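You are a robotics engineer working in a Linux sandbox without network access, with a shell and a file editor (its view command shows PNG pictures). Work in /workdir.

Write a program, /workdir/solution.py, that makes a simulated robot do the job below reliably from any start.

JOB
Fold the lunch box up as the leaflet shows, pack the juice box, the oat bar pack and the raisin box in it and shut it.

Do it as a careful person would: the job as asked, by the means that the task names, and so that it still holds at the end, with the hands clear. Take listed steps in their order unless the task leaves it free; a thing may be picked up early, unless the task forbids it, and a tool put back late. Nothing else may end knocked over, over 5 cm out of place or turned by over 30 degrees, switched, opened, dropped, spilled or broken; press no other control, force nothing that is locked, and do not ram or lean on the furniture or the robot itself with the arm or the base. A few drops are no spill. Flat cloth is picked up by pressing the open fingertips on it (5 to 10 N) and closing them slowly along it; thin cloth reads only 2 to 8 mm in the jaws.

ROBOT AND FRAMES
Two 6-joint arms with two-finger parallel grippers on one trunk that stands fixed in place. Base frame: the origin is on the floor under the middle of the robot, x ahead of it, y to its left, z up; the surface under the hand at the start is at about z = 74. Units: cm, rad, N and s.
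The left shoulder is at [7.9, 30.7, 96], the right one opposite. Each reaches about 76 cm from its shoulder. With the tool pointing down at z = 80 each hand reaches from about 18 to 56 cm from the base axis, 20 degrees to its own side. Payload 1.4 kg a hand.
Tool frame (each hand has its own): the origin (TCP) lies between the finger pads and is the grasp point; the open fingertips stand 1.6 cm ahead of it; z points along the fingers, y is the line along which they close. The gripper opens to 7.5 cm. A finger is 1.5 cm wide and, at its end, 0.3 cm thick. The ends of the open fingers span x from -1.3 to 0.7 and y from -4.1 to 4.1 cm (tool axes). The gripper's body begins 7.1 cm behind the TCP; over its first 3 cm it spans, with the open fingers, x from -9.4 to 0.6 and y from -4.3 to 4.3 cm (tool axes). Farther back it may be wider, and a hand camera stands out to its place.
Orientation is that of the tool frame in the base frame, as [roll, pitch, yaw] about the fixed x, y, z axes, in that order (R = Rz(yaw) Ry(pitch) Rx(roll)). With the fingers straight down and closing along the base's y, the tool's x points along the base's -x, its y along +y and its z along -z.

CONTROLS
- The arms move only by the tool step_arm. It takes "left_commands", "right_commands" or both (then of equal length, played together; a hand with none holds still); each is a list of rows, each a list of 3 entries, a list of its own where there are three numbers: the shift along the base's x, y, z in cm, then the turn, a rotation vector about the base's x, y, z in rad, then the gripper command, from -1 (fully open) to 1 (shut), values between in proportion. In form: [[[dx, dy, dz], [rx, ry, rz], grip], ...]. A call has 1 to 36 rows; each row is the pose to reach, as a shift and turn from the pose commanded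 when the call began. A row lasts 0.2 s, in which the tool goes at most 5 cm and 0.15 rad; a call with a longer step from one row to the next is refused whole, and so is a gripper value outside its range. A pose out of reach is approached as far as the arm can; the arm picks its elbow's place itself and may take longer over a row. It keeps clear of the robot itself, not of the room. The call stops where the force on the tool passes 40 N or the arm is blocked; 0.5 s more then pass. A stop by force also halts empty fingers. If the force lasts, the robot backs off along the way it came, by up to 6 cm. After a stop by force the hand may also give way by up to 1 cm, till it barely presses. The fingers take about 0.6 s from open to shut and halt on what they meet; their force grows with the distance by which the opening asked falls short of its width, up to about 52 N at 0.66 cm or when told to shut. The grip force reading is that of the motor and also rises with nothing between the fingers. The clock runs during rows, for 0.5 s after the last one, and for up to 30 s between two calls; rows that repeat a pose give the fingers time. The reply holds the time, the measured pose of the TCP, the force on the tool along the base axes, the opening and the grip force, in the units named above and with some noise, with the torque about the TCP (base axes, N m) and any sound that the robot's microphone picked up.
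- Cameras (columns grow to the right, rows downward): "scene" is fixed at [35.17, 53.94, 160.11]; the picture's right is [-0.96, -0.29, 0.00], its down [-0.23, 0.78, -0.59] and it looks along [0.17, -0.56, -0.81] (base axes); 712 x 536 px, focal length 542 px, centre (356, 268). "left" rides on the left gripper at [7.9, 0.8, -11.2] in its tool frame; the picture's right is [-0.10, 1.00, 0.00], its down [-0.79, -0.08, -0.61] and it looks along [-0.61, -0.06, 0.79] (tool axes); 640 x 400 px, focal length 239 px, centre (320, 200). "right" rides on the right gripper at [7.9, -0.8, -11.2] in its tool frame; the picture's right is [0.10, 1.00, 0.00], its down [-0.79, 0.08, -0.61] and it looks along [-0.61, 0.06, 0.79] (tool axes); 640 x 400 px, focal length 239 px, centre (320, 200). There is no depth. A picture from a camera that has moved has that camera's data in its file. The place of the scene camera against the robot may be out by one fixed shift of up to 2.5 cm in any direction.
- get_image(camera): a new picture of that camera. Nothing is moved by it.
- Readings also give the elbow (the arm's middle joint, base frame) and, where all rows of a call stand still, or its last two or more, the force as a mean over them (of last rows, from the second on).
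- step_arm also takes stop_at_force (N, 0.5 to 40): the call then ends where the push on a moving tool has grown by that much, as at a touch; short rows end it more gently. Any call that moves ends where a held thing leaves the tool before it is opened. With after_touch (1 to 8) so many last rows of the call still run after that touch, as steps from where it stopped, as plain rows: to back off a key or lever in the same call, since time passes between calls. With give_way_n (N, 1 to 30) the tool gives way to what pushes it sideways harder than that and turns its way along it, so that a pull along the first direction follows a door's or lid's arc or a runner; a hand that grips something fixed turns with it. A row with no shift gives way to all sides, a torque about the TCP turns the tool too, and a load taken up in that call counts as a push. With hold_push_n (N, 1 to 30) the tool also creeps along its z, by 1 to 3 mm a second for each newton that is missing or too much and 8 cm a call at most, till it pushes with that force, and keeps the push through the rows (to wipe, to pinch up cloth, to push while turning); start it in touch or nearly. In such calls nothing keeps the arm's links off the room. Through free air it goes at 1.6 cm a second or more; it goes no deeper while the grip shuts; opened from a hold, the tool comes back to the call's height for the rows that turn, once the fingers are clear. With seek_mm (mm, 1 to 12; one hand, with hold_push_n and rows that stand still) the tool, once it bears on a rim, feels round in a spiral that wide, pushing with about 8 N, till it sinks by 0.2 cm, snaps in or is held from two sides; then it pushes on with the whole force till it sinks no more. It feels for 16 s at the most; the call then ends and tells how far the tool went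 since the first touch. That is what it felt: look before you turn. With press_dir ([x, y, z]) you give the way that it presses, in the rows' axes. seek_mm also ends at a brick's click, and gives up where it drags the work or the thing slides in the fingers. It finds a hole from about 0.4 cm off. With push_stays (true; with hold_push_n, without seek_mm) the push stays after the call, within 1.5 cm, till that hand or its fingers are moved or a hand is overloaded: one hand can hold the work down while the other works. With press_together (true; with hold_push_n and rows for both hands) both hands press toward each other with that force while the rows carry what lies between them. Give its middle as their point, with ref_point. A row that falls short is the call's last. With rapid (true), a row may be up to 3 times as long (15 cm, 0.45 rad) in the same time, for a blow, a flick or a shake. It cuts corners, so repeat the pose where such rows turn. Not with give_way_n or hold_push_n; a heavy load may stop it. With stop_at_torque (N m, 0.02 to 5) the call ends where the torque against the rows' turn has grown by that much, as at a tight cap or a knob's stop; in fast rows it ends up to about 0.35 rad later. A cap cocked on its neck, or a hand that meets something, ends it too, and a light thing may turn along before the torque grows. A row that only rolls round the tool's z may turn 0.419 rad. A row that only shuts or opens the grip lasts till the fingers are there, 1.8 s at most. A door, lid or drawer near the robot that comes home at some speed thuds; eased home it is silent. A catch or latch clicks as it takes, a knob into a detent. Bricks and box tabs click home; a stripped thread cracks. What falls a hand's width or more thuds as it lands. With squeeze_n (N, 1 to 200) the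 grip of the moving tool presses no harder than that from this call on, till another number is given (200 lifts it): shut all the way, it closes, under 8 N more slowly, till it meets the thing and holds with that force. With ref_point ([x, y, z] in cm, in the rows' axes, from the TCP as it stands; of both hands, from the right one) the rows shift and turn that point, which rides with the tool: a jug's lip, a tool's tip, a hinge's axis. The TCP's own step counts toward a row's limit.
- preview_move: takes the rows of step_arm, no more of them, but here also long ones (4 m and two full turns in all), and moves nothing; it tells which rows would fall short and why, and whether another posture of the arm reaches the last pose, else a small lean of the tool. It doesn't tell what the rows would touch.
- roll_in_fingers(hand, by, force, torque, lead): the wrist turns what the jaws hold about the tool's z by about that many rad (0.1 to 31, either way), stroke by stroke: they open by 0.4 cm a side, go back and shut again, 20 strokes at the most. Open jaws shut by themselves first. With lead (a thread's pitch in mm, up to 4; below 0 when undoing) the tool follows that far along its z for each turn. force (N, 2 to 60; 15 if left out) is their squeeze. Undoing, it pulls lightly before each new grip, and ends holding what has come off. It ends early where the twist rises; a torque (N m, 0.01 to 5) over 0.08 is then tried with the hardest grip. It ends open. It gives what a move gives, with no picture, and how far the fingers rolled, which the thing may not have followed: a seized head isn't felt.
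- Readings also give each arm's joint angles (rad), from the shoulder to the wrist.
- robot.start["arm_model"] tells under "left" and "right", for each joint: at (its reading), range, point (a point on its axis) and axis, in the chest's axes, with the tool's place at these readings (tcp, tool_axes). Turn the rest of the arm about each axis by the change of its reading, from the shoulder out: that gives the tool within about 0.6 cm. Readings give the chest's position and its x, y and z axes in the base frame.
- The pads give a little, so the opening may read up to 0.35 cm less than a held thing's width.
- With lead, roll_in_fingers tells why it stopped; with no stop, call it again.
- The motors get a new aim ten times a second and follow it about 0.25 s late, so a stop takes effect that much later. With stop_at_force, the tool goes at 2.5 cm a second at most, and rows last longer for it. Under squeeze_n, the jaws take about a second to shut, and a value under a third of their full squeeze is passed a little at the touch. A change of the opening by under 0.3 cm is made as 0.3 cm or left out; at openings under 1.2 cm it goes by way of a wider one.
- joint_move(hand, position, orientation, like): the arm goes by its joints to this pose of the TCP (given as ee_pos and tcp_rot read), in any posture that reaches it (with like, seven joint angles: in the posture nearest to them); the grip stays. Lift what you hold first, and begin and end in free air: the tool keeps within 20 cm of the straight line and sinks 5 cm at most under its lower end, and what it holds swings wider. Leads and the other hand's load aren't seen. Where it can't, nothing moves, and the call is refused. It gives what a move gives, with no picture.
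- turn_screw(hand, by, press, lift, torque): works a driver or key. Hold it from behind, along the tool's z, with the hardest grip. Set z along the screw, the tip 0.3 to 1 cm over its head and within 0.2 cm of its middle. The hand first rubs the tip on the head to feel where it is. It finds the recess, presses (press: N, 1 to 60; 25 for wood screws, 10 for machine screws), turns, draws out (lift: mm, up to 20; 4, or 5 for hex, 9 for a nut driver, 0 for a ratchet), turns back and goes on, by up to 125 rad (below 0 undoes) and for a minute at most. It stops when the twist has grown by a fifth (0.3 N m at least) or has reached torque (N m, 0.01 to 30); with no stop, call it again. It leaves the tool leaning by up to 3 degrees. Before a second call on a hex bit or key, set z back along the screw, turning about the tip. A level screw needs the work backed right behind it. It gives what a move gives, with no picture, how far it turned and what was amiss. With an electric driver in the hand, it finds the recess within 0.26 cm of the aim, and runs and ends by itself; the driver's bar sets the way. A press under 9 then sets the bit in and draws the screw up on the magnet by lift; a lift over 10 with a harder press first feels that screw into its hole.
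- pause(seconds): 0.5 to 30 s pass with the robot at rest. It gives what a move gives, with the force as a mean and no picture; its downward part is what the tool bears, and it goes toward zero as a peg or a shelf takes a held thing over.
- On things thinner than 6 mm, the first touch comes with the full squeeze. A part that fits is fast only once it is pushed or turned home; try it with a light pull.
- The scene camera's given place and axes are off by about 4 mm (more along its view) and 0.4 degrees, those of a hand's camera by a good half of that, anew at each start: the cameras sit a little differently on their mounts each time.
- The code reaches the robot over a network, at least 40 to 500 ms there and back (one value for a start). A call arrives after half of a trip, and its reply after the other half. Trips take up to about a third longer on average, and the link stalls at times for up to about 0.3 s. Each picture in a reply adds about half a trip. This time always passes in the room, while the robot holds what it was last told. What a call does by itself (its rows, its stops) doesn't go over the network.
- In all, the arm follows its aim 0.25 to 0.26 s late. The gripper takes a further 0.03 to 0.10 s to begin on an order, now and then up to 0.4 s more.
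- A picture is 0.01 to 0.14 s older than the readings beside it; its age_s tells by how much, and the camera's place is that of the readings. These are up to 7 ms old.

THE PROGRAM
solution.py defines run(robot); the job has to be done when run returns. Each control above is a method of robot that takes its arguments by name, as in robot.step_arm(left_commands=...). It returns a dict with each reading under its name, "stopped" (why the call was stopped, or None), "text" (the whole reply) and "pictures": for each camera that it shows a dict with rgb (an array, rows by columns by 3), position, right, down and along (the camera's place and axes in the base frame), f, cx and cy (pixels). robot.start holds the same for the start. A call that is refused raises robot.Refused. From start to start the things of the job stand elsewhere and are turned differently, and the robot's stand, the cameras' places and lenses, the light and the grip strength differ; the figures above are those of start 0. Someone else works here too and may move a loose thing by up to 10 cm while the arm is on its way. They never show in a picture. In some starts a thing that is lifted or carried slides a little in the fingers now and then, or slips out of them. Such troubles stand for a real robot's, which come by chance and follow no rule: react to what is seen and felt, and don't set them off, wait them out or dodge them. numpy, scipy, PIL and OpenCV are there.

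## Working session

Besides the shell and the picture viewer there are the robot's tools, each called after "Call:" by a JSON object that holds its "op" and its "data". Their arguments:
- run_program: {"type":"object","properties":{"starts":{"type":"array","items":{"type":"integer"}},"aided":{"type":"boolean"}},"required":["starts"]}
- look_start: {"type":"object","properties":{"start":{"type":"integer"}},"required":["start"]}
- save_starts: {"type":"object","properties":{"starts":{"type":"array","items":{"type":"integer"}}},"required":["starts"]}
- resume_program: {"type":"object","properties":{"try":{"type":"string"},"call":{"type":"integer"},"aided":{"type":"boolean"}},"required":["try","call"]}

Start 0 reads:
time: 0.0
left_ee_pos: [38.32, 43.54, 94.56]
left_tcp_rot: [3.129, -0.002, -3.14]
left_wrist_force: [-0.2, -0.1, -0.6]
left_wrist_torque: [0.03, 0.03, -0.02]
left_gripper_width: 7.5
left_grasp_force: 0.0
left_joint angles: [-0.349, 0.466, 0.0, 1.384, 1.29, 1.583, -0.347]
left_elbow: [19.01, 34.69, 119.6]
right_ee_pos: [32.82, -30.09, 97.63]
right_tcp_rot: [3.136, 0.0, -3.134]
right_wrist_force: [-0.6, 0.6, 0.4]
right_wrist_torque: [0.01, 0.03, 0.02]
right_gripper_width: 7.5
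right_grasp_force: 0.0
right_joint angles: [-0.005, 0.152, 0.0, 1.676, 1.314, 1.566, -0.012]
right_elbow: [11.98, -29.98, 122.1]
chest position: [0.0, 0.01, 96.01]
chest axes: [[1.0, 0.0, 0.0], [0.0, 1.0, 0.0], [0.0, 0.0, 1.0]]
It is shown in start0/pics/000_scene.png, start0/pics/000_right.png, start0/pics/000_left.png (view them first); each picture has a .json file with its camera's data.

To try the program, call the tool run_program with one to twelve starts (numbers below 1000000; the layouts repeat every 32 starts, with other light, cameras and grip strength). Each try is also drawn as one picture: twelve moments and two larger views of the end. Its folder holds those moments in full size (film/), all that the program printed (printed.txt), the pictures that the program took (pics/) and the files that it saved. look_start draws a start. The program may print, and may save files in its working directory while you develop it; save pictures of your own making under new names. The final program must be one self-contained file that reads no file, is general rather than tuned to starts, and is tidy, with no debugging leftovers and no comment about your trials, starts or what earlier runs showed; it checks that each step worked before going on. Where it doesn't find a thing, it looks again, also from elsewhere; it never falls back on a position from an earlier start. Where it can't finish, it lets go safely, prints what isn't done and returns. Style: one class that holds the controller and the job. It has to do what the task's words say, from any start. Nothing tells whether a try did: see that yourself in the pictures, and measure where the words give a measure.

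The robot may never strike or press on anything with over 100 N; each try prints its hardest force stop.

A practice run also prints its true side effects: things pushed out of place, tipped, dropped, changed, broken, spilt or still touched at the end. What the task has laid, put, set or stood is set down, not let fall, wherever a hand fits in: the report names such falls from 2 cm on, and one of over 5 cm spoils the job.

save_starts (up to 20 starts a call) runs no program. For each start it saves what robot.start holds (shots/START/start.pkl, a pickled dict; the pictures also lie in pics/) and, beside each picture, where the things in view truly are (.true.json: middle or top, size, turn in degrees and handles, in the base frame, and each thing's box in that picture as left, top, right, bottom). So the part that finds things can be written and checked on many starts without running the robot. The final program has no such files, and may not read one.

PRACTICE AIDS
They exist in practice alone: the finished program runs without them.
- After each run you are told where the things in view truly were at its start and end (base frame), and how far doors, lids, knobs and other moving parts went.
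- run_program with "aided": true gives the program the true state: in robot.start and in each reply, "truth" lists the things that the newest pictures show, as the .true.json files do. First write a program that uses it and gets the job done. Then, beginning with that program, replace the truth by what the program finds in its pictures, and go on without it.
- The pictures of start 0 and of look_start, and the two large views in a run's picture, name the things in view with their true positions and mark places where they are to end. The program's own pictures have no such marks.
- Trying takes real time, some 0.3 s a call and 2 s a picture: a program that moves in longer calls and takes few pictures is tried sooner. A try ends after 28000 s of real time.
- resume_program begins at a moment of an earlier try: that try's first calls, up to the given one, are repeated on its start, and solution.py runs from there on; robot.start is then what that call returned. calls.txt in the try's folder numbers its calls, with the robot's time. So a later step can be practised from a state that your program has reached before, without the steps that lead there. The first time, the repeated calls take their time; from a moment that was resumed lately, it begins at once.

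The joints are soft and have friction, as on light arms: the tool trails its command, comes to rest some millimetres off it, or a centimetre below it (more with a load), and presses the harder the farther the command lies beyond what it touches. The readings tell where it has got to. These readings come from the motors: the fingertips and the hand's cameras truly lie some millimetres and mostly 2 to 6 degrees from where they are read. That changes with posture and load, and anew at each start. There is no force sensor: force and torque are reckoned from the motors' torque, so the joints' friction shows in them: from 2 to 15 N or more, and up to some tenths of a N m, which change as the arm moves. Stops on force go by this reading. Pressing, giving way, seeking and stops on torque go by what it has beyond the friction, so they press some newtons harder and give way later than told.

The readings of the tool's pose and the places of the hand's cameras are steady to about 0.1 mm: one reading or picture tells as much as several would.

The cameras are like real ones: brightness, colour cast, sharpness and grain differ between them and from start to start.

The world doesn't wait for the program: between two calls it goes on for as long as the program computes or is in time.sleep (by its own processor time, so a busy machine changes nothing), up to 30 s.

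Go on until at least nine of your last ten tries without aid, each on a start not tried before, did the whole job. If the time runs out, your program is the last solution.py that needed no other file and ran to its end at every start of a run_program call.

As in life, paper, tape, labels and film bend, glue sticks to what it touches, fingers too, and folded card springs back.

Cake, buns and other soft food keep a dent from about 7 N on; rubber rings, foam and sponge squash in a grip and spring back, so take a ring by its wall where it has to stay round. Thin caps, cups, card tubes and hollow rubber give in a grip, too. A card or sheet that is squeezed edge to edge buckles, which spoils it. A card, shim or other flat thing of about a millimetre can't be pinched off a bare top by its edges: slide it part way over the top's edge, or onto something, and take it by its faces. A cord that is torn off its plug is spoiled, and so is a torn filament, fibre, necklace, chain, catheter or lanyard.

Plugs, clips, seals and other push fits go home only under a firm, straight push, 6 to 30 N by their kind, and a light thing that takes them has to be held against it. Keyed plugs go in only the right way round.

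```bash
cd /workdir; ls -laR . | head -50; cat start0/pics/*.json; nproc; python3 -c "import sys, numpy, scipy, cv2; print(sys.version, numpy.__version__, scipy.__version__, cv2.__version__)"
```

```text
.:
total 16
drwxr-xr-x  4 agent agent 4096 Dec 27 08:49 .
drwxr-xr-x 22 root  root  4096 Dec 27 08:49 ..
drwxr-xr-x  2 agent agent 4096 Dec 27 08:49 pics
drwxr-xr-x  3 agent agent 4096 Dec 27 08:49 start0

./pics:
total 8
drwxr-xr-x 2 agent agent 4096 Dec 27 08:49 .
drwxr-xr-x 4 agent agent 4096 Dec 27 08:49 ..

./start0:
total 12
drwxr-xr-x 3 agent agent 4096 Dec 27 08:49 .
drwxr-xr-x 4 agent agent 4096 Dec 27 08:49 ..
drwxr-xr-x 2 agent agent 4096 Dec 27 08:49 pics

./start0/pics:
total 1272
drwxr-xr-x 2 agent agent   4096 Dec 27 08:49 .
drwxr-xr-x 3 agent agent   4096 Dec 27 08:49 ..
-rw-r--r-- 1 agent agent    197 Jan  1  1970 000_left.json
-rw-r--r-- 1 agent agent 322442 Jan  1  1970 000_left.png
-rw-r--r-- 1 agent agent    196 Jan  1  1970 000_right.json
-rw-r--r-- 1 agent agent 367139 Jan  1  1970 000_right.png
-rw-r--r-- 1 agent agent    196 Jan  1  1970 000_scene.json
-rw-r--r-- 1 agent agent 587462 Jan  1  1970 000_scene.png
{"position": [30.26, 44.29, 105.79], "right": [0.0935, 0.9955, 0.0122], "down": [0.7893, -0.0817, 0.6085], "along": [0.6068, -0.0473, -0.7934], "f": 239.1, "cx": 320.0, "cy": 200.0, "age_s": 0.048}{"position": [24.85, -30.91, 109.0], "right": [-0.1067, 0.9943, 0.0064], "down": [0.7872, 0.0806, 0.6115], "along": [0.6074, 0.0703, -0.7912], "f": 239.1, "cx": 320.0, "cy": 200.0, "age_s": 0.026}{"position": [35.17, 53.94, 160.11], "right": [-0.9578, -0.2874, 0.0], "down": [-0.233, 0.7765, -0.5854], "along": [0.1683, -0.5607, -0.8107], "f": 541.7, "cx": 356.0, "cy": 268.0, "age_s": 0.113}2
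3.13.15 (main, Aug  5 2026, 12:25:43) [GCC 15.3.0] 2.3.5 1.16.1 4.12.0
```

View /workdir/start0/pics/000_scene.png

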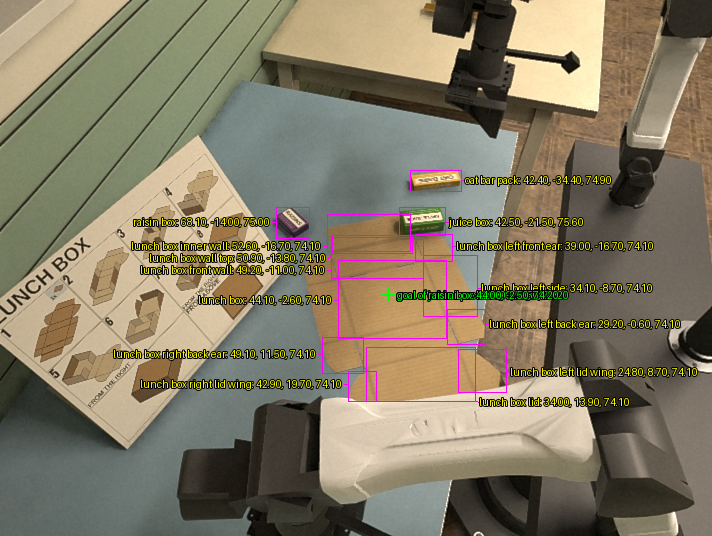

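View /workdir/start0/pics/000_right.png

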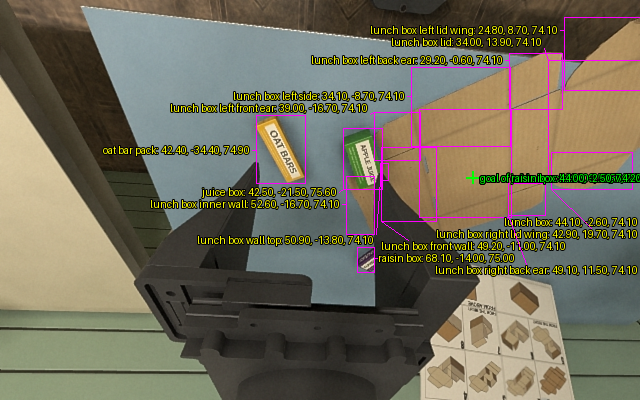

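View /workdir/start0/pics/000_left.png

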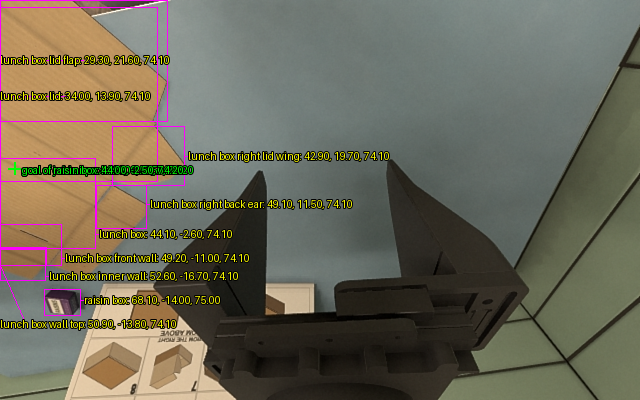

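Call:
{"op": "save_starts", "data": {"starts": [0,1,2,3,4,5,6,7,8,9,10,11,12,13,14,15]}}

```text
shots/0: start.pkl, pics/000_scene.true.json, pics/000_right.true.json, pics/000_left.true.json
shots/1: start.pkl, pics/000_scene.true.json, pics/000_right.true.json, pics/000_left.true.json
shots/2: start.pkl, pics/000_scene.true.json, pics/000_right.true.json, pics/000_left.true.json
shots/3: start.pkl, pics/000_scene.true.json, pics/000_right.true.json, pics/000_left.true.json
shots/4: start.pkl, pics/000_scene.true.json, pics/000_right.true.json, pics/000_left.true.json
shots/5: start.pkl, pics/000_scene.true.json, pics/000_right.true.json, pics/000_left.true.json
shots/6: start.pkl, pics/000_scene.true.json, pics/000_right.true.json, pics/000_left.true.json
shots/7: start.pkl, pics/000_scene.true.json, pics/000_right.true.json, pics/000_left.true.json
shots/8: start.pkl, pics/000_scene.true.json, pics/000_right.true.json, pics/000_left.true.json
shots/9: start.pkl, pics/000_scene.true.json, pics/000_right.true.json, pics/000_left.true.json
shots/10: start.pkl, pics/000_scene.true.json, pics/000_right.true.json, pics/000_left.true.json
shots/11: start.pkl, pics/000_scene.true.json, pics/000_right.true.json, pics/000_left.true.json
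shots/12: start.pkl, pics/000_scene.true.json, pics/000_right.true.json, pics/000_left.true.json
shots/13: start.pkl, pics/000_scene.true.json, pics/000_right.true.json, pics/000_left.true.json
shots/14: start.pkl, pics/000_scene.true.json, pics/000_right.true.json, pics/000_left.true.json
shots/15: start.pkl, pics/000_scene.true.json, pics/000_right.true.json, pics/000_left.true.json
```

```bash
cd /workdir; ls shots/0 shots/0/pics; cat shots/0/pics/000_scene.true.json; python3 -c "
import pickle
d=pickle.load(open('shots/0/start.pkl','rb'))
for k,v in d.items():
    if k!='pictures': print(k, ':', v)
print(d['pictures']['scene'].keys())
"
```

```text
shots/0:
pics
start.pkl

shots/0/pics:
000_left.json
000_left.png
000_left.true.json
000_right.json
000_right.png
000_right.true.json
000_scene.json
000_scene.png
000_scene.true.json
{"time_s": 0.0, "things": [{"name": "lunch box", "centre": [44.1, -2.6, 74.1], "size": [17.2, 13.4, 0.2], "yaw": 31.0, "tilt": 0, "foot_top_z": [74.0, 74.2], "box": [338, 260, 446, 338]}, {"name": "juice box", "centre": [42.5, -21.5, 75.6], "size": [8.5, 4.2, 3.0], "yaw": 26.0, "tilt": 2, "foot_top_z": [74.0, 77.2], "box": [399, 207, 445, 235]}, {"name": "lunch box inside", "top": [44.0, -2.5, 74.2], "size": [14.6, 10.1], "yaw": 31.0}, {"name": "oat bar pack", "centre": [42.4, -34.4, 74.9], "size": [10.5, 3.2, 1.8], "yaw": 26.0, "tilt": 0, "foot_top_z": [74.0, 75.8], "box": [410, 170, 461, 191]}, {"name": "raisin box", "centre": [68.1, -14.0, 75.0], "size": [6.0, 4.0, 2.0], "yaw": 148.0, "tilt": 0, "foot_top_z": [74.0, 76.0], "box": [276, 207, 309, 238]}, {"name": "lunch box left front ear", "centre": [39.0, -16.7, 74.1], "handles": [[41.2, -18.0, 74.1]], "moves": "turns", "axis": [-0.85, -0.52, 0.0], "pivot": [37.4, -14.2, 74.1], "now": 0.0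, "shut_open": [90.0, 0.0], "box": [415, 234, 452, 261]}, {"name": "lunch box lid flap", "centre": [29.3, 21.6, 74.1], "handles": [[28.3, 23.3, 74.1]], "moves": "turns", "axis": [0.85, 0.52, 0.0], "pivot": [30.7, 19.3, 74.1], "now": -0.0, "shut_open": [90.0, 0.0]}, {"name": "lunch box left side", "centre": [34.1, -8.7, 74.1], "moves": "turns", "axis": [-0.52, 0.85, 0.0], "pivot": [36.7, -7.1, 74.1], "now": 0.0, "shut_open": [90.0, 0.0], "box": [423, 255, 477, 316]}, {"name": "lunch box right lid wing", "centre": [42.9, 19.7, 74.1], "handles": [[44.1, 22.3, 74.1]], "moves": "turns", "axis": [0.52, -0.85, 0.0], "pivot": [41.1, 18.2, 74.1], "now": 0.0, "shut_open": [90.0, 0.0], "box": [348, 371, 376, 401]}, {"name": "lunch box inner wall", "centre": [52.6, -16.7, 74.1], "handles": [[53.8, -18.6, 74.1]], "moves": "turns", "axis": [-0.85, -0.52, 0.0], "pivot": [51.0, -14.0, 74.1], "now": 0.0, "shut_open": [90.0, 0.0], "box": [327, 214, 410, 251]}, {"name": "lunch box wall top", "centre": [50.9, -13.8, 74.1], "moves": "turns", "axis": [-0.85, -0.52, 0.0], "pivot": [50.8, -13.6, 74.1], "now": 0.0, "shut_open": [90.0, 0.0], "box": [332, 235, 412, 253]}, {"name": "lunch box front wall", "centre": [49.2, -11.0, 74.1], "moves": "turns", "axis": [-0.85, -0.52, 0.0], "pivot": [47.6, -8.3, 74.1], "now": -0.0, "shut_open": [90.0, 0.0], "box": [331, 237, 423, 278]}, {"name": "lunch box lid", "centre": [34.0, 13.9, 74.1], "moves": "turns", "axis": [0.85, 0.52, 0.0], "pivot": [37.4, 8.4, 74.1], "now": -0.0, "shut_open": [90.0, 0.0], "box": [366, 347, 475, 401]}, {"name": "lunch box left back ear", "centre": [29.2, -0.6, 74.1], "handles": [[29.1, 1.9, 74.1]], "moves": "turns", "axis": [0.85, 0.52, 0.0], "pivot": [30.7, -3.2, 74.1], "now": 0.0, "shut_open": [90.0, 0.0], "box": [447, 309, 485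, 344]}, {"name": "lunch box right back ear", "centre": [49.1, 11.5, 74.1], "handles": [[47.6, 13.2, 74.1]], "moves": "turns", "axis": [0.85, 0.52, 0.0], "pivot": [50.7, 9.0, 74.1], "now": 0.0, "shut_open": [90.0, 0.0], "box": [322, 337, 363, 373]}, {"name": "lunch box left lid wing", "centre": [24.8, 8.7, 74.1], "handles": [[22.0, 8.8, 74.1]], "moves": "turns", "axis": [-0.52, 0.85, 0.0], "pivot": [27.0, 9.6, 74.1], "now": 0.0, "shut_open": [90.0, 0.0], "box": [458, 349, 506, 392]}]}stopped : None
text : time: 0.0
left_ee_pos: [38.32, 43.54, 94.56]
left_tcp_rot: [3.129, -0.002, -3.14]
left_wrist_force: [-0.2, -0.1, -0.6]
left_wrist_torque: [0.03, 0.03, -0.02]
left_gripper_width: 7.5
left_grasp_force: 0.0
left_joint angles: [-0.349, 0.466, 0.0, 1.384, 1.29, 1.583, -0.347]
left_elbow: [19.01, 34.69, 119.6]
right_ee_pos: [32.82, -30.09, 97.63]
right_tcp_rot: [3.136, 0.0, -3.134]
right_wrist_force: [-0.6, 0.6, 0.4]
right_wrist_torque: [0.01, 0.03, 0.02]
right_gripper_width: 7.5
right_grasp_force: 0.0
right_joint angles: [-0.005, 0.152, 0.0, 1.676, 1.314, 1.566, -0.012]
right_elbow: [11.98, -29.98, 122.1]
chest position: [0.0, 0.01, 96.01]
chest axes: [[1.0, 0.0, 0.0], [0.0, 1.0, 0.0], [0.0, 0.0, 1.0]]
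time : 0.0
left_ee_pos : [38.32, 43.54, 94.56]
left_tcp_rot : [3.129, -0.002, -3.14]
left_wrist_force : [-0.2, -0.1, -0.6]
left_wrist_torque : [0.03, 0.03, -0.02]
left_gripper_width : 7.5
left_grasp_force : 0.0
left_joint angles : [-0.349, 0.466, 0.0, 1.384, 1.29, 1.583, -0.347]
left_elbow : [19.01, 34.69, 119.6]
right_ee_pos : [32.82, -30.09, 97.63]
right_tcp_rot : [3.136, 0.0, -3.134]
right_wrist_force : [-0.6, 0.6, 0.4]
right_wrist_torque : [0.01, 0.03, 0.02]
right_gripper_width : 7.5
right_grasp_force : 0.0
right_joint angles : [-0.005, 0.152, 0.0, 1.676, 1.314, 1.566, -0.012]
right_elbow : [11.98, -29.98, 122.1]
chest position : [0.0, 0.01, 96.01]
chest axes : [[1.0, 0.0, 0.0], [0.0, 1.0, 0.0], [0.0, 0.0, 1.0]]
arm_model : {'left': {'at': [-0.34837, 0.4667, 0.0, 1.38317, 1.28945, 1.58266, -0.3468], 'range': [[-2.58309, 3.01942], [-1.53589, 2.05949], [0.0, 0.0], [0.03491, 3.05433], [-1.53589, 1.53589], [0.03491, 3.10669], [-2.05949, 2.05949]], 'point': [[6.0, 30.0, -4.09], [7.88, 30.68, 0.0], [7.88, 30.68, 0.0], [19.05, 34.74, 23.58], [42.74, 43.34, 22.59], [46.46, 44.7, 15.2], [42.74, 43.39, 11.66]], 'axis': [[0.0, 0.0, -1.0], [-0.3414, 0.9399, 0.0], [0.0, 0.0, 0.0], [-0.3414, 0.9399, 0.0], [-0.3414, 0.9399, 0.0], [0.9399, 0.3414, 0.0022], [0.002, -0.0119, 0.9999]], 'slides': [False, False, False, False, False, False, False], 'tcp': [38.32, 43.54, -1.43], 'tool_axes': [[-1.0, -0.0017, 0.002], [-0.0017, 0.9999, 0.0119], [-0.002, 0.0119, -0.9999]]}, 'right': {'at': [-0.00471, 0.15237, 0.0, 1.67534, 1.31441, 1.56521, -0.01187], 'range': [[-2.58309, 3.01942], [-1.53589, 2.05949], [0.0, 0.0], [0.03491, 3.05433], [-1.53589, 1.53589], [0.03491, 3.10669], [-2.05949, 2.05949]], 'point': [[6.0, -30.0, -4.09], [8.0, -30.01, 0.0], [8.0, -30.01, 0.0], [12.01, -30.03, 26.09], [37.23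, -30.15, 25.67], [41.17, -30.17, 18.27], [37.22, -30.13, 14.74]], 'axis': [[0.0, 0.0, 1.0], [0.0047, 1.0, 0.0], [0.0, 0.0, 0.0], [0.0047, 1.0, 0.0], [0.0047, 1.0, 0.0], [-1.0, 0.0047, 0.0005], [-0.0005, 0.0056, -1.0]], 'slides': [False, False, False, False, False, False, False], 'tcp': [32.82, -30.09, 1.64], 'tool_axes': [[-1.0, -0.0071, 0.0005], [-0.0071, 1.0, 0.0056], [-0.0005, 0.0056, -1.0]]}}
dict_keys(['position', 'right', 'down', 'along', 'f', 'cx', 'cy', 'age_s', 'rgb'])
```

Call:
{"op": "save_starts", "data": {"starts": [16,17,18,19,20,21,22,23,24,25,26,27,28,29,30,31]}}

```text
shots/16: start.pkl, pics/000_scene.true.json, pics/000_right.true.json, pics/000_left.true.json
shots/17: start.pkl, pics/000_scene.true.json, pics/000_right.true.json, pics/000_left.true.json
shots/18: start.pkl, pics/000_scene.true.json, pics/000_right.true.json, pics/000_left.true.json
shots/19: start.pkl, pics/000_scene.true.json, pics/000_right.true.json, pics/000_left.true.json
shots/20: start.pkl, pics/000_scene.true.json, pics/000_right.true.json, pics/000_left.true.json
shots/21: start.pkl, pics/000_scene.true.json, pics/000_right.true.json, pics/000_left.true.json
shots/22: start.pkl, pics/000_scene.true.json, pics/000_right.true.json, pics/000_left.true.json
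shots/23: start.pkl, pics/000_scene.true.json, pics/000_right.true.json, pics/000_left.true.json
shots/24: start.pkl, pics/000_scene.true.json, pics/000_right.true.json, pics/000_left.true.json
shots/25: start.pkl, pics/000_scene.true.json, pics/000_right.true.json, pics/000_left.true.json
shots/26: start.pkl, pics/000_scene.true.json, pics/000_right.true.json, pics/000_left.true.json
shots/27: start.pkl, pics/000_scene.true.json, pics/000_right.true.json, pics/000_left.true.json
shots/28: start.pkl, pics/000_scene.true.json, pics/000_right.true.json, pics/000_left.true.json
shots/29: start.pkl, pics/000_scene.true.json, pics/000_right.true.json, pics/000_left.true.json
shots/30: start.pkl, pics/000_scene.true.json, pics/000_right.true.json, pics/000_left.true.json
shots/31: start.pkl, pics/000_scene.true.json, pics/000_right.true.json, pics/000_left.true.json
```

```bash
cd /workdir; mkdir -p dev; python3 -c "
from PIL import Image
for b in range(4):
    W=Image.new('RGB',(712*3,536*3))
    for i in range(8):
        s=b*8+i
        W.paste(Image.open(f'shots/{s}/pics/000_scene.png'),((i%3)*712,(i//3)*536))
    W.save(f'dev/scenes{b}.png')
"
python3 - <<'E'
import json,pickle
for s in range(32):
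    T={}
    for c in ['scene','left','right']:
        for t in json.load(open(f'/workdir/shots/{s}/pics/000_{c}.true.json'))['things']:
            T[t['name']]=t
    d=pickle.load(open(f'/workdir/shots/{s}/start.pkl','rb'))
    b=T['lunch box']
    print(s,b['centre'],b['size'],b['yaw'],[ (T[n]['centre'][:2],T[n]['size'],T[n]['yaw']) if n in T else None for n in ['juice box','oat bar pack','raisin box']], d['pictures']['scene']['position'])
E
```

```text
0 [44.1, -2.6, 74.1] [17.2, 13.4, 0.2] 31.0 [([42.5, -21.5], [8.5, 4.2, 3.0], 26.0), ([42.4, -34.4], [10.5, 3.2, 1.8], 26.0), ([68.1, -14.0], [6.0, 4.0, 2.0], 148.0)] [ 35.17  53.94 160.11]
1 [47.6, 15.6, 74.1] [17.2, 13.4, 0.2] -6.0 [([66.8, -8.4], [8.5, 4.2, 3.0], -100.0), ([42.7, -18.0], [10.5, 3.2, 1.8], 118.0), ([41.6, -5.0], [6.0, 4.0, 2.0], -116.0)] [  5.69  55.45 150.6 ]
2 [48.8, 12.6, 74.1] [17.2, 13.4, 0.2] 26.0 [([54.9, -25.1], [8.5, 4.2, 3.0], -115.0), ([32.0, -22.9], [10.5, 3.2, 1.8], -58.0), ([47.4, -16.3], [6.0, 4.0, 2.0], -97.0)] [ 16.89 -54.42 165.29]
3 [41.6, 22.4, 74.1] [17.2, 13.4, 0.2] -172.0 [([30.9, -11.3], [8.5, 4.2, 3.0], -65.0), ([47.5, -24.5], [10.5, 3.2, 1.8], -148.0), ([28.5, -21.9], [6.0, 4.0, 2.0], -29.0)] [ 21.4   63.12 160.36]
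4 [39.9, 24.6, 74.1] [17.2, 13.4, 0.2] -41.0 [([30.5, -22.2], [8.5, 4.2, 3.0], 86.0), ([43.9, -7.1], [10.5, 3.2, 1.8], 52.0), ([56.6, -11.8], [6.0, 4.0, 2.0], -91.0)] [ 13.74  75.58 150.72]
5 [47.0, 7.5, 74.1] [17.2, 13.4, 0.2] 130.0 [([58.1, -17.4], [8.5, 4.2, 3.0], -130.0), ([32.1, -26.5], [10.5, 3.2, 1.8], 92.0), ([44.5, -25.4], [6.0, 4.0, 2.0], 139.0)] [ 24.25  70.57 135.45]
6 [37.6, 10.2, 74.1] [17.2, 13.4, 0.2] -1.0 [([51.6, -23.3], [8.5, 4.2, 3.0], -148.0), ([35.7, -11.0], [10.5, 3.2, 1.8], 86.0), ([65.8, -5.1], [6.0, 4.0, 2.0], 175.0)] [ 21.54  63.83 148.16]
7 [49.3, 16.4, 74.1] [17.2, 13.4, 0.2] 2.0 [([61.5, -9.6], [8.5, 4.2, 3.0], -19.0), ([43.0, -20.0], [10.5, 3.2, 1.8], -120.0), None] [  3.6   57.93 151.42]
8 [50.8, 14.6, 74.1] [17.2, 13.4, 0.2] 3.0 [([61.0, -16.4], [8.5, 4.2, 3.0], 0.0), ([43.7, -22.0], [10.5, 3.2, 1.8], 39.0), ([44.4, -10.4], [6.0, 4.0, 2.0], 157.0)] [  5.04  70.96 140.  ]
9 [46.4, 16.8, 74.1] [17.2, 13.4, 0.2] 59.0 [([48.1, -15.3], [8.5, 4.2, 3.0], 29.0), ([62.6, -16.4], [10.5, 3.2, 1.8], 98.0), ([42.6, -25.3], [6.0, 4.0, 2.0], 133.0)] [ 12.7   65.65 150.63]
10 [50.5, 19.3, 74.1] [17.2, 13.4, 0.2] -22.0 [([64.9, -1.5], [8.5, 4.2, 3.0], 171.0), ([46.0, -15.5], [10.5, 3.2, 1.8], 83.0), ([60.6, -20.0], [6.0, 4.0, 2.0], 105.0)] [ 11.39  64.3  153.48]
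11 [39.6, 26.1, 74.1] [17.2, 13.4, 0.2] 46.0 [([50.4, -26.7], [8.5, 4.2, 3.0], 75.0), ([40.9, -2.6], [10.5, 3.2, 1.8], 12.0), ([52.0, -1.6], [6.0, 4.0, 2.0], -116.0)] [ 23.19  71.48 166.61]
12 [47.3, 32.3, 74.1] [17.2, 13.4, 0.2] 39.0 [([62.2, -16.6], [8.5, 4.2, 3.0], -50.0), ([43.7, -0.2], [10.5, 3.2, 1.8], -158.0), ([57.3, 0.5], [6.0, 4.0, 2.0], 11.0)] [ -5.02  80.85 143.86]
13 [33.6, 16.6, 74.1] [17.2, 13.4, 0.2] -15.0 [([57.7, -9.9], [8.5, 4.2, 3.0], -105.0), ([39.5, -28.5], [10.5, 3.2, 1.8], -2.0), ([39.1, -10.7], [6.0, 4.0, 2.0], 107.0)] [ -0.24  72.24 141.47]
14 [40.7, 26.7, 74.1] [17.2, 13.4, 0.2] -4.0 [([49.2, -13.5], [8.5, 4.2, 3.0], -31.0), ([47.5, -25.7], [10.5, 3.2, 1.8], 180.0), ([41.4, -3.7], [6.0, 4.0, 2.0], 116.0)] [ -6.17 -64.21 192.57]
15 [43.0, 17.6, 74.1] [17.2, 13.4, 0.2] -17.0 [([40.7, -11.4], [8.5, 4.2, 3.0], 134.0), ([62.0, -8.1], [10.5, 3.2, 1.8], 40.0), ([61.0, 5.4], [6.0, 4.0, 2.0], -93.0)] [ 25.47  72.   151.25]
16 [47.3, 12.2, 74.1] [17.2, 13.4, 0.2] 17.0 [([55.0, -15.5], [8.5, 4.2, 3.0], 158.0), ([63.6, -27.8], [10.5, 3.2, 1.8], 174.0), ([40.5, -21.4], [6.0, 4.0, 2.0], -11.0)] [ 11.89  68.75 147.46]
17 [50.1, 2.6, 74.1] [17.2, 13.4, 0.2] 108.0 [([41.8, -19.0], [8.5, 4.2, 3.0], 1.0), ([53.0, -31.1], [10.5, 3.2, 1.8], 130.0), ([35.8, -27.6], [6.0, 4.0, 2.0], -145.0)] [ 32.85  62.6  143.25]
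18 [47.9, 24.9, 74.1] [17.2, 13.4, 0.2] -17.0 [([61.9, -16.5], [8.5, 4.2, 3.0], -124.0), ([73.0, -9.6], [10.5, 3.2, 1.8], 82.0), ([53.2, -2.6], [6.0, 4.0, 2.0], 69.0)] [ 39.64  67.98 168.94]
19 [33.9, 14.6, 74.1] [17.2, 13.4, 0.2] 175.0 [([40.8, -33.8], [8.5, 4.2, 3.0], -166.0), ([27.1, -24.2], [10.5, 3.2, 1.8], -127.0), ([24.5, -35.6], [6.0, 4.0, 2.0], 88.0)] [-19.14  59.7  136.37]
20 [47.6, 7.5, 74.1] [17.2, 13.4, 0.2] 19.0 [([57.4, -22.5], [8.5, 4.2, 3.0], 78.0), ([44.0, -27.8], [10.5, 3.2, 1.8], 135.0), ([40.8, -14.5], [6.0, 4.0, 2.0], -18.0)] [ 26.07  61.22 154.33]
21 [49.3, 9.4, 74.1] [17.2, 13.4, 0.2] -7.0 [([40.4, -21.9], [8.5, 4.2, 3.0], -109.0), ([52.7, -16.6], [10.5, 3.2, 1.8], -13.0), ([60.2, -27.4], [6.0, 4.0, 2.0], -135.0)] [ 30.54  67.97 148.79]
22 [38.9, 14.1, 74.1] [17.2, 13.4, 0.2] 13.0 [([52.2, -18.5], [8.5, 4.2, 3.0], -35.0), ([36.4, -24.3], [10.5, 3.2, 1.8], -127.0), ([22.9, -16.9], [6.0, 4.0, 2.0], 37.0)] [ 26.51  69.05 152.35]
23 [50.2, 23.2, 74.1] [17.2, 13.4, 0.2] 179.0 [([50.2, -22.9], [8.5, 4.2, 3.0], -17.0), ([39.3, -9.7], [10.5, 3.2, 1.8], -62.0), ([28.4, -13.3], [6.0, 4.0, 2.0], 26.0)] [-17.76  68.73 179.55]
24 [43.0, 17.1, 74.1] [17.2, 13.4, 0.2] -11.0 [([51.7, -8.5], [8.5, 4.2, 3.0], 177.0), ([49.4, -21.0], [10.5, 3.2, 1.8], -67.0), ([32.5, -16.5], [6.0, 4.0, 2.0], -75.0)] [ -2.62  74.93 137.8 ]
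25 [38.2, 30.6, 74.1] [17.2, 13.4, 0.2] 4.0 [([51.6, -6.7], [8.5, 4.2, 3.0], -155.0), ([41.7, -21.8], [10.5, 3.2, 1.8], -118.0), ([63.0, -10.3], [6.0, 4.0, 2.0], 84.0)] [-42.85 -74.29 161.47]
26 [49.4, 13.8, 74.1] [17.2, 13.4, 0.2] -23.0 [([57.1, -18.0], [8.5, 4.2, 3.0], -65.0), ([46.5, -15.6], [10.5, 3.2, 1.8], -130.0), ([37.1, -21.4], [6.0, 4.0, 2.0], 60.0)] [ 16.22  72.3  147.15]
27 [39.8, 14.8, 74.1] [17.2, 13.4, 0.2] -16.0 [([41.4, -11.0], [8.5, 4.2, 3.0], 148.0), ([47.0, -23.6], [10.5, 3.2, 1.8], -74.0), ([26.4, -12.0], [6.0, 4.0, 2.0], 48.0)] [ 21.49  60.9  161.91]
28 [41.7, 1.2, 74.1] [17.2, 13.4, 0.2] 22.0 [([38.1, -18.2], [8.5, 4.2, 3.0], 116.0), ([26.0, -17.0], [10.5, 3.2, 1.8], -35.0), ([53.1, -23.9], [6.0, 4.0, 2.0], 116.0)] [  7.88 -93.91 158.56]
29 [50.9, 19.4, 74.1] [17.2, 13.4, 0.2] 144.0 [([63.7, -16.1], [8.5, 4.2, 3.0], -61.0), ([64.0, -6.6], [10.5, 3.2, 1.8], 166.0), ([44.8, -16.2], [6.0, 4.0, 2.0], -20.0)] [ 30.79 -46.67 149.23]
30 [33.7, 10.5, 74.1] [17.2, 13.4, 0.2] 7.0 [([57.3, -16.0], [8.5, 4.2, 3.0], 112.0), ([36.5, -17.1], [10.5, 3.2, 1.8], -93.0), ([48.0, -19.6], [6.0, 4.0, 2.0], 1.0)] [ 11.61  75.72 135.25]
31 [33.2, 7.4, 74.1] [17.2, 13.4, 0.2] -21.0 [([51.4, -16.4], [8.5, 4.2, 3.0], 134.0), ([39.4, -22.4], [10.5, 3.2, 1.8], 44.0), ([28.0, -22.0], [6.0, 4.0, 2.0], -77.0)] [ 26.41 -68.8  133.09]
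```

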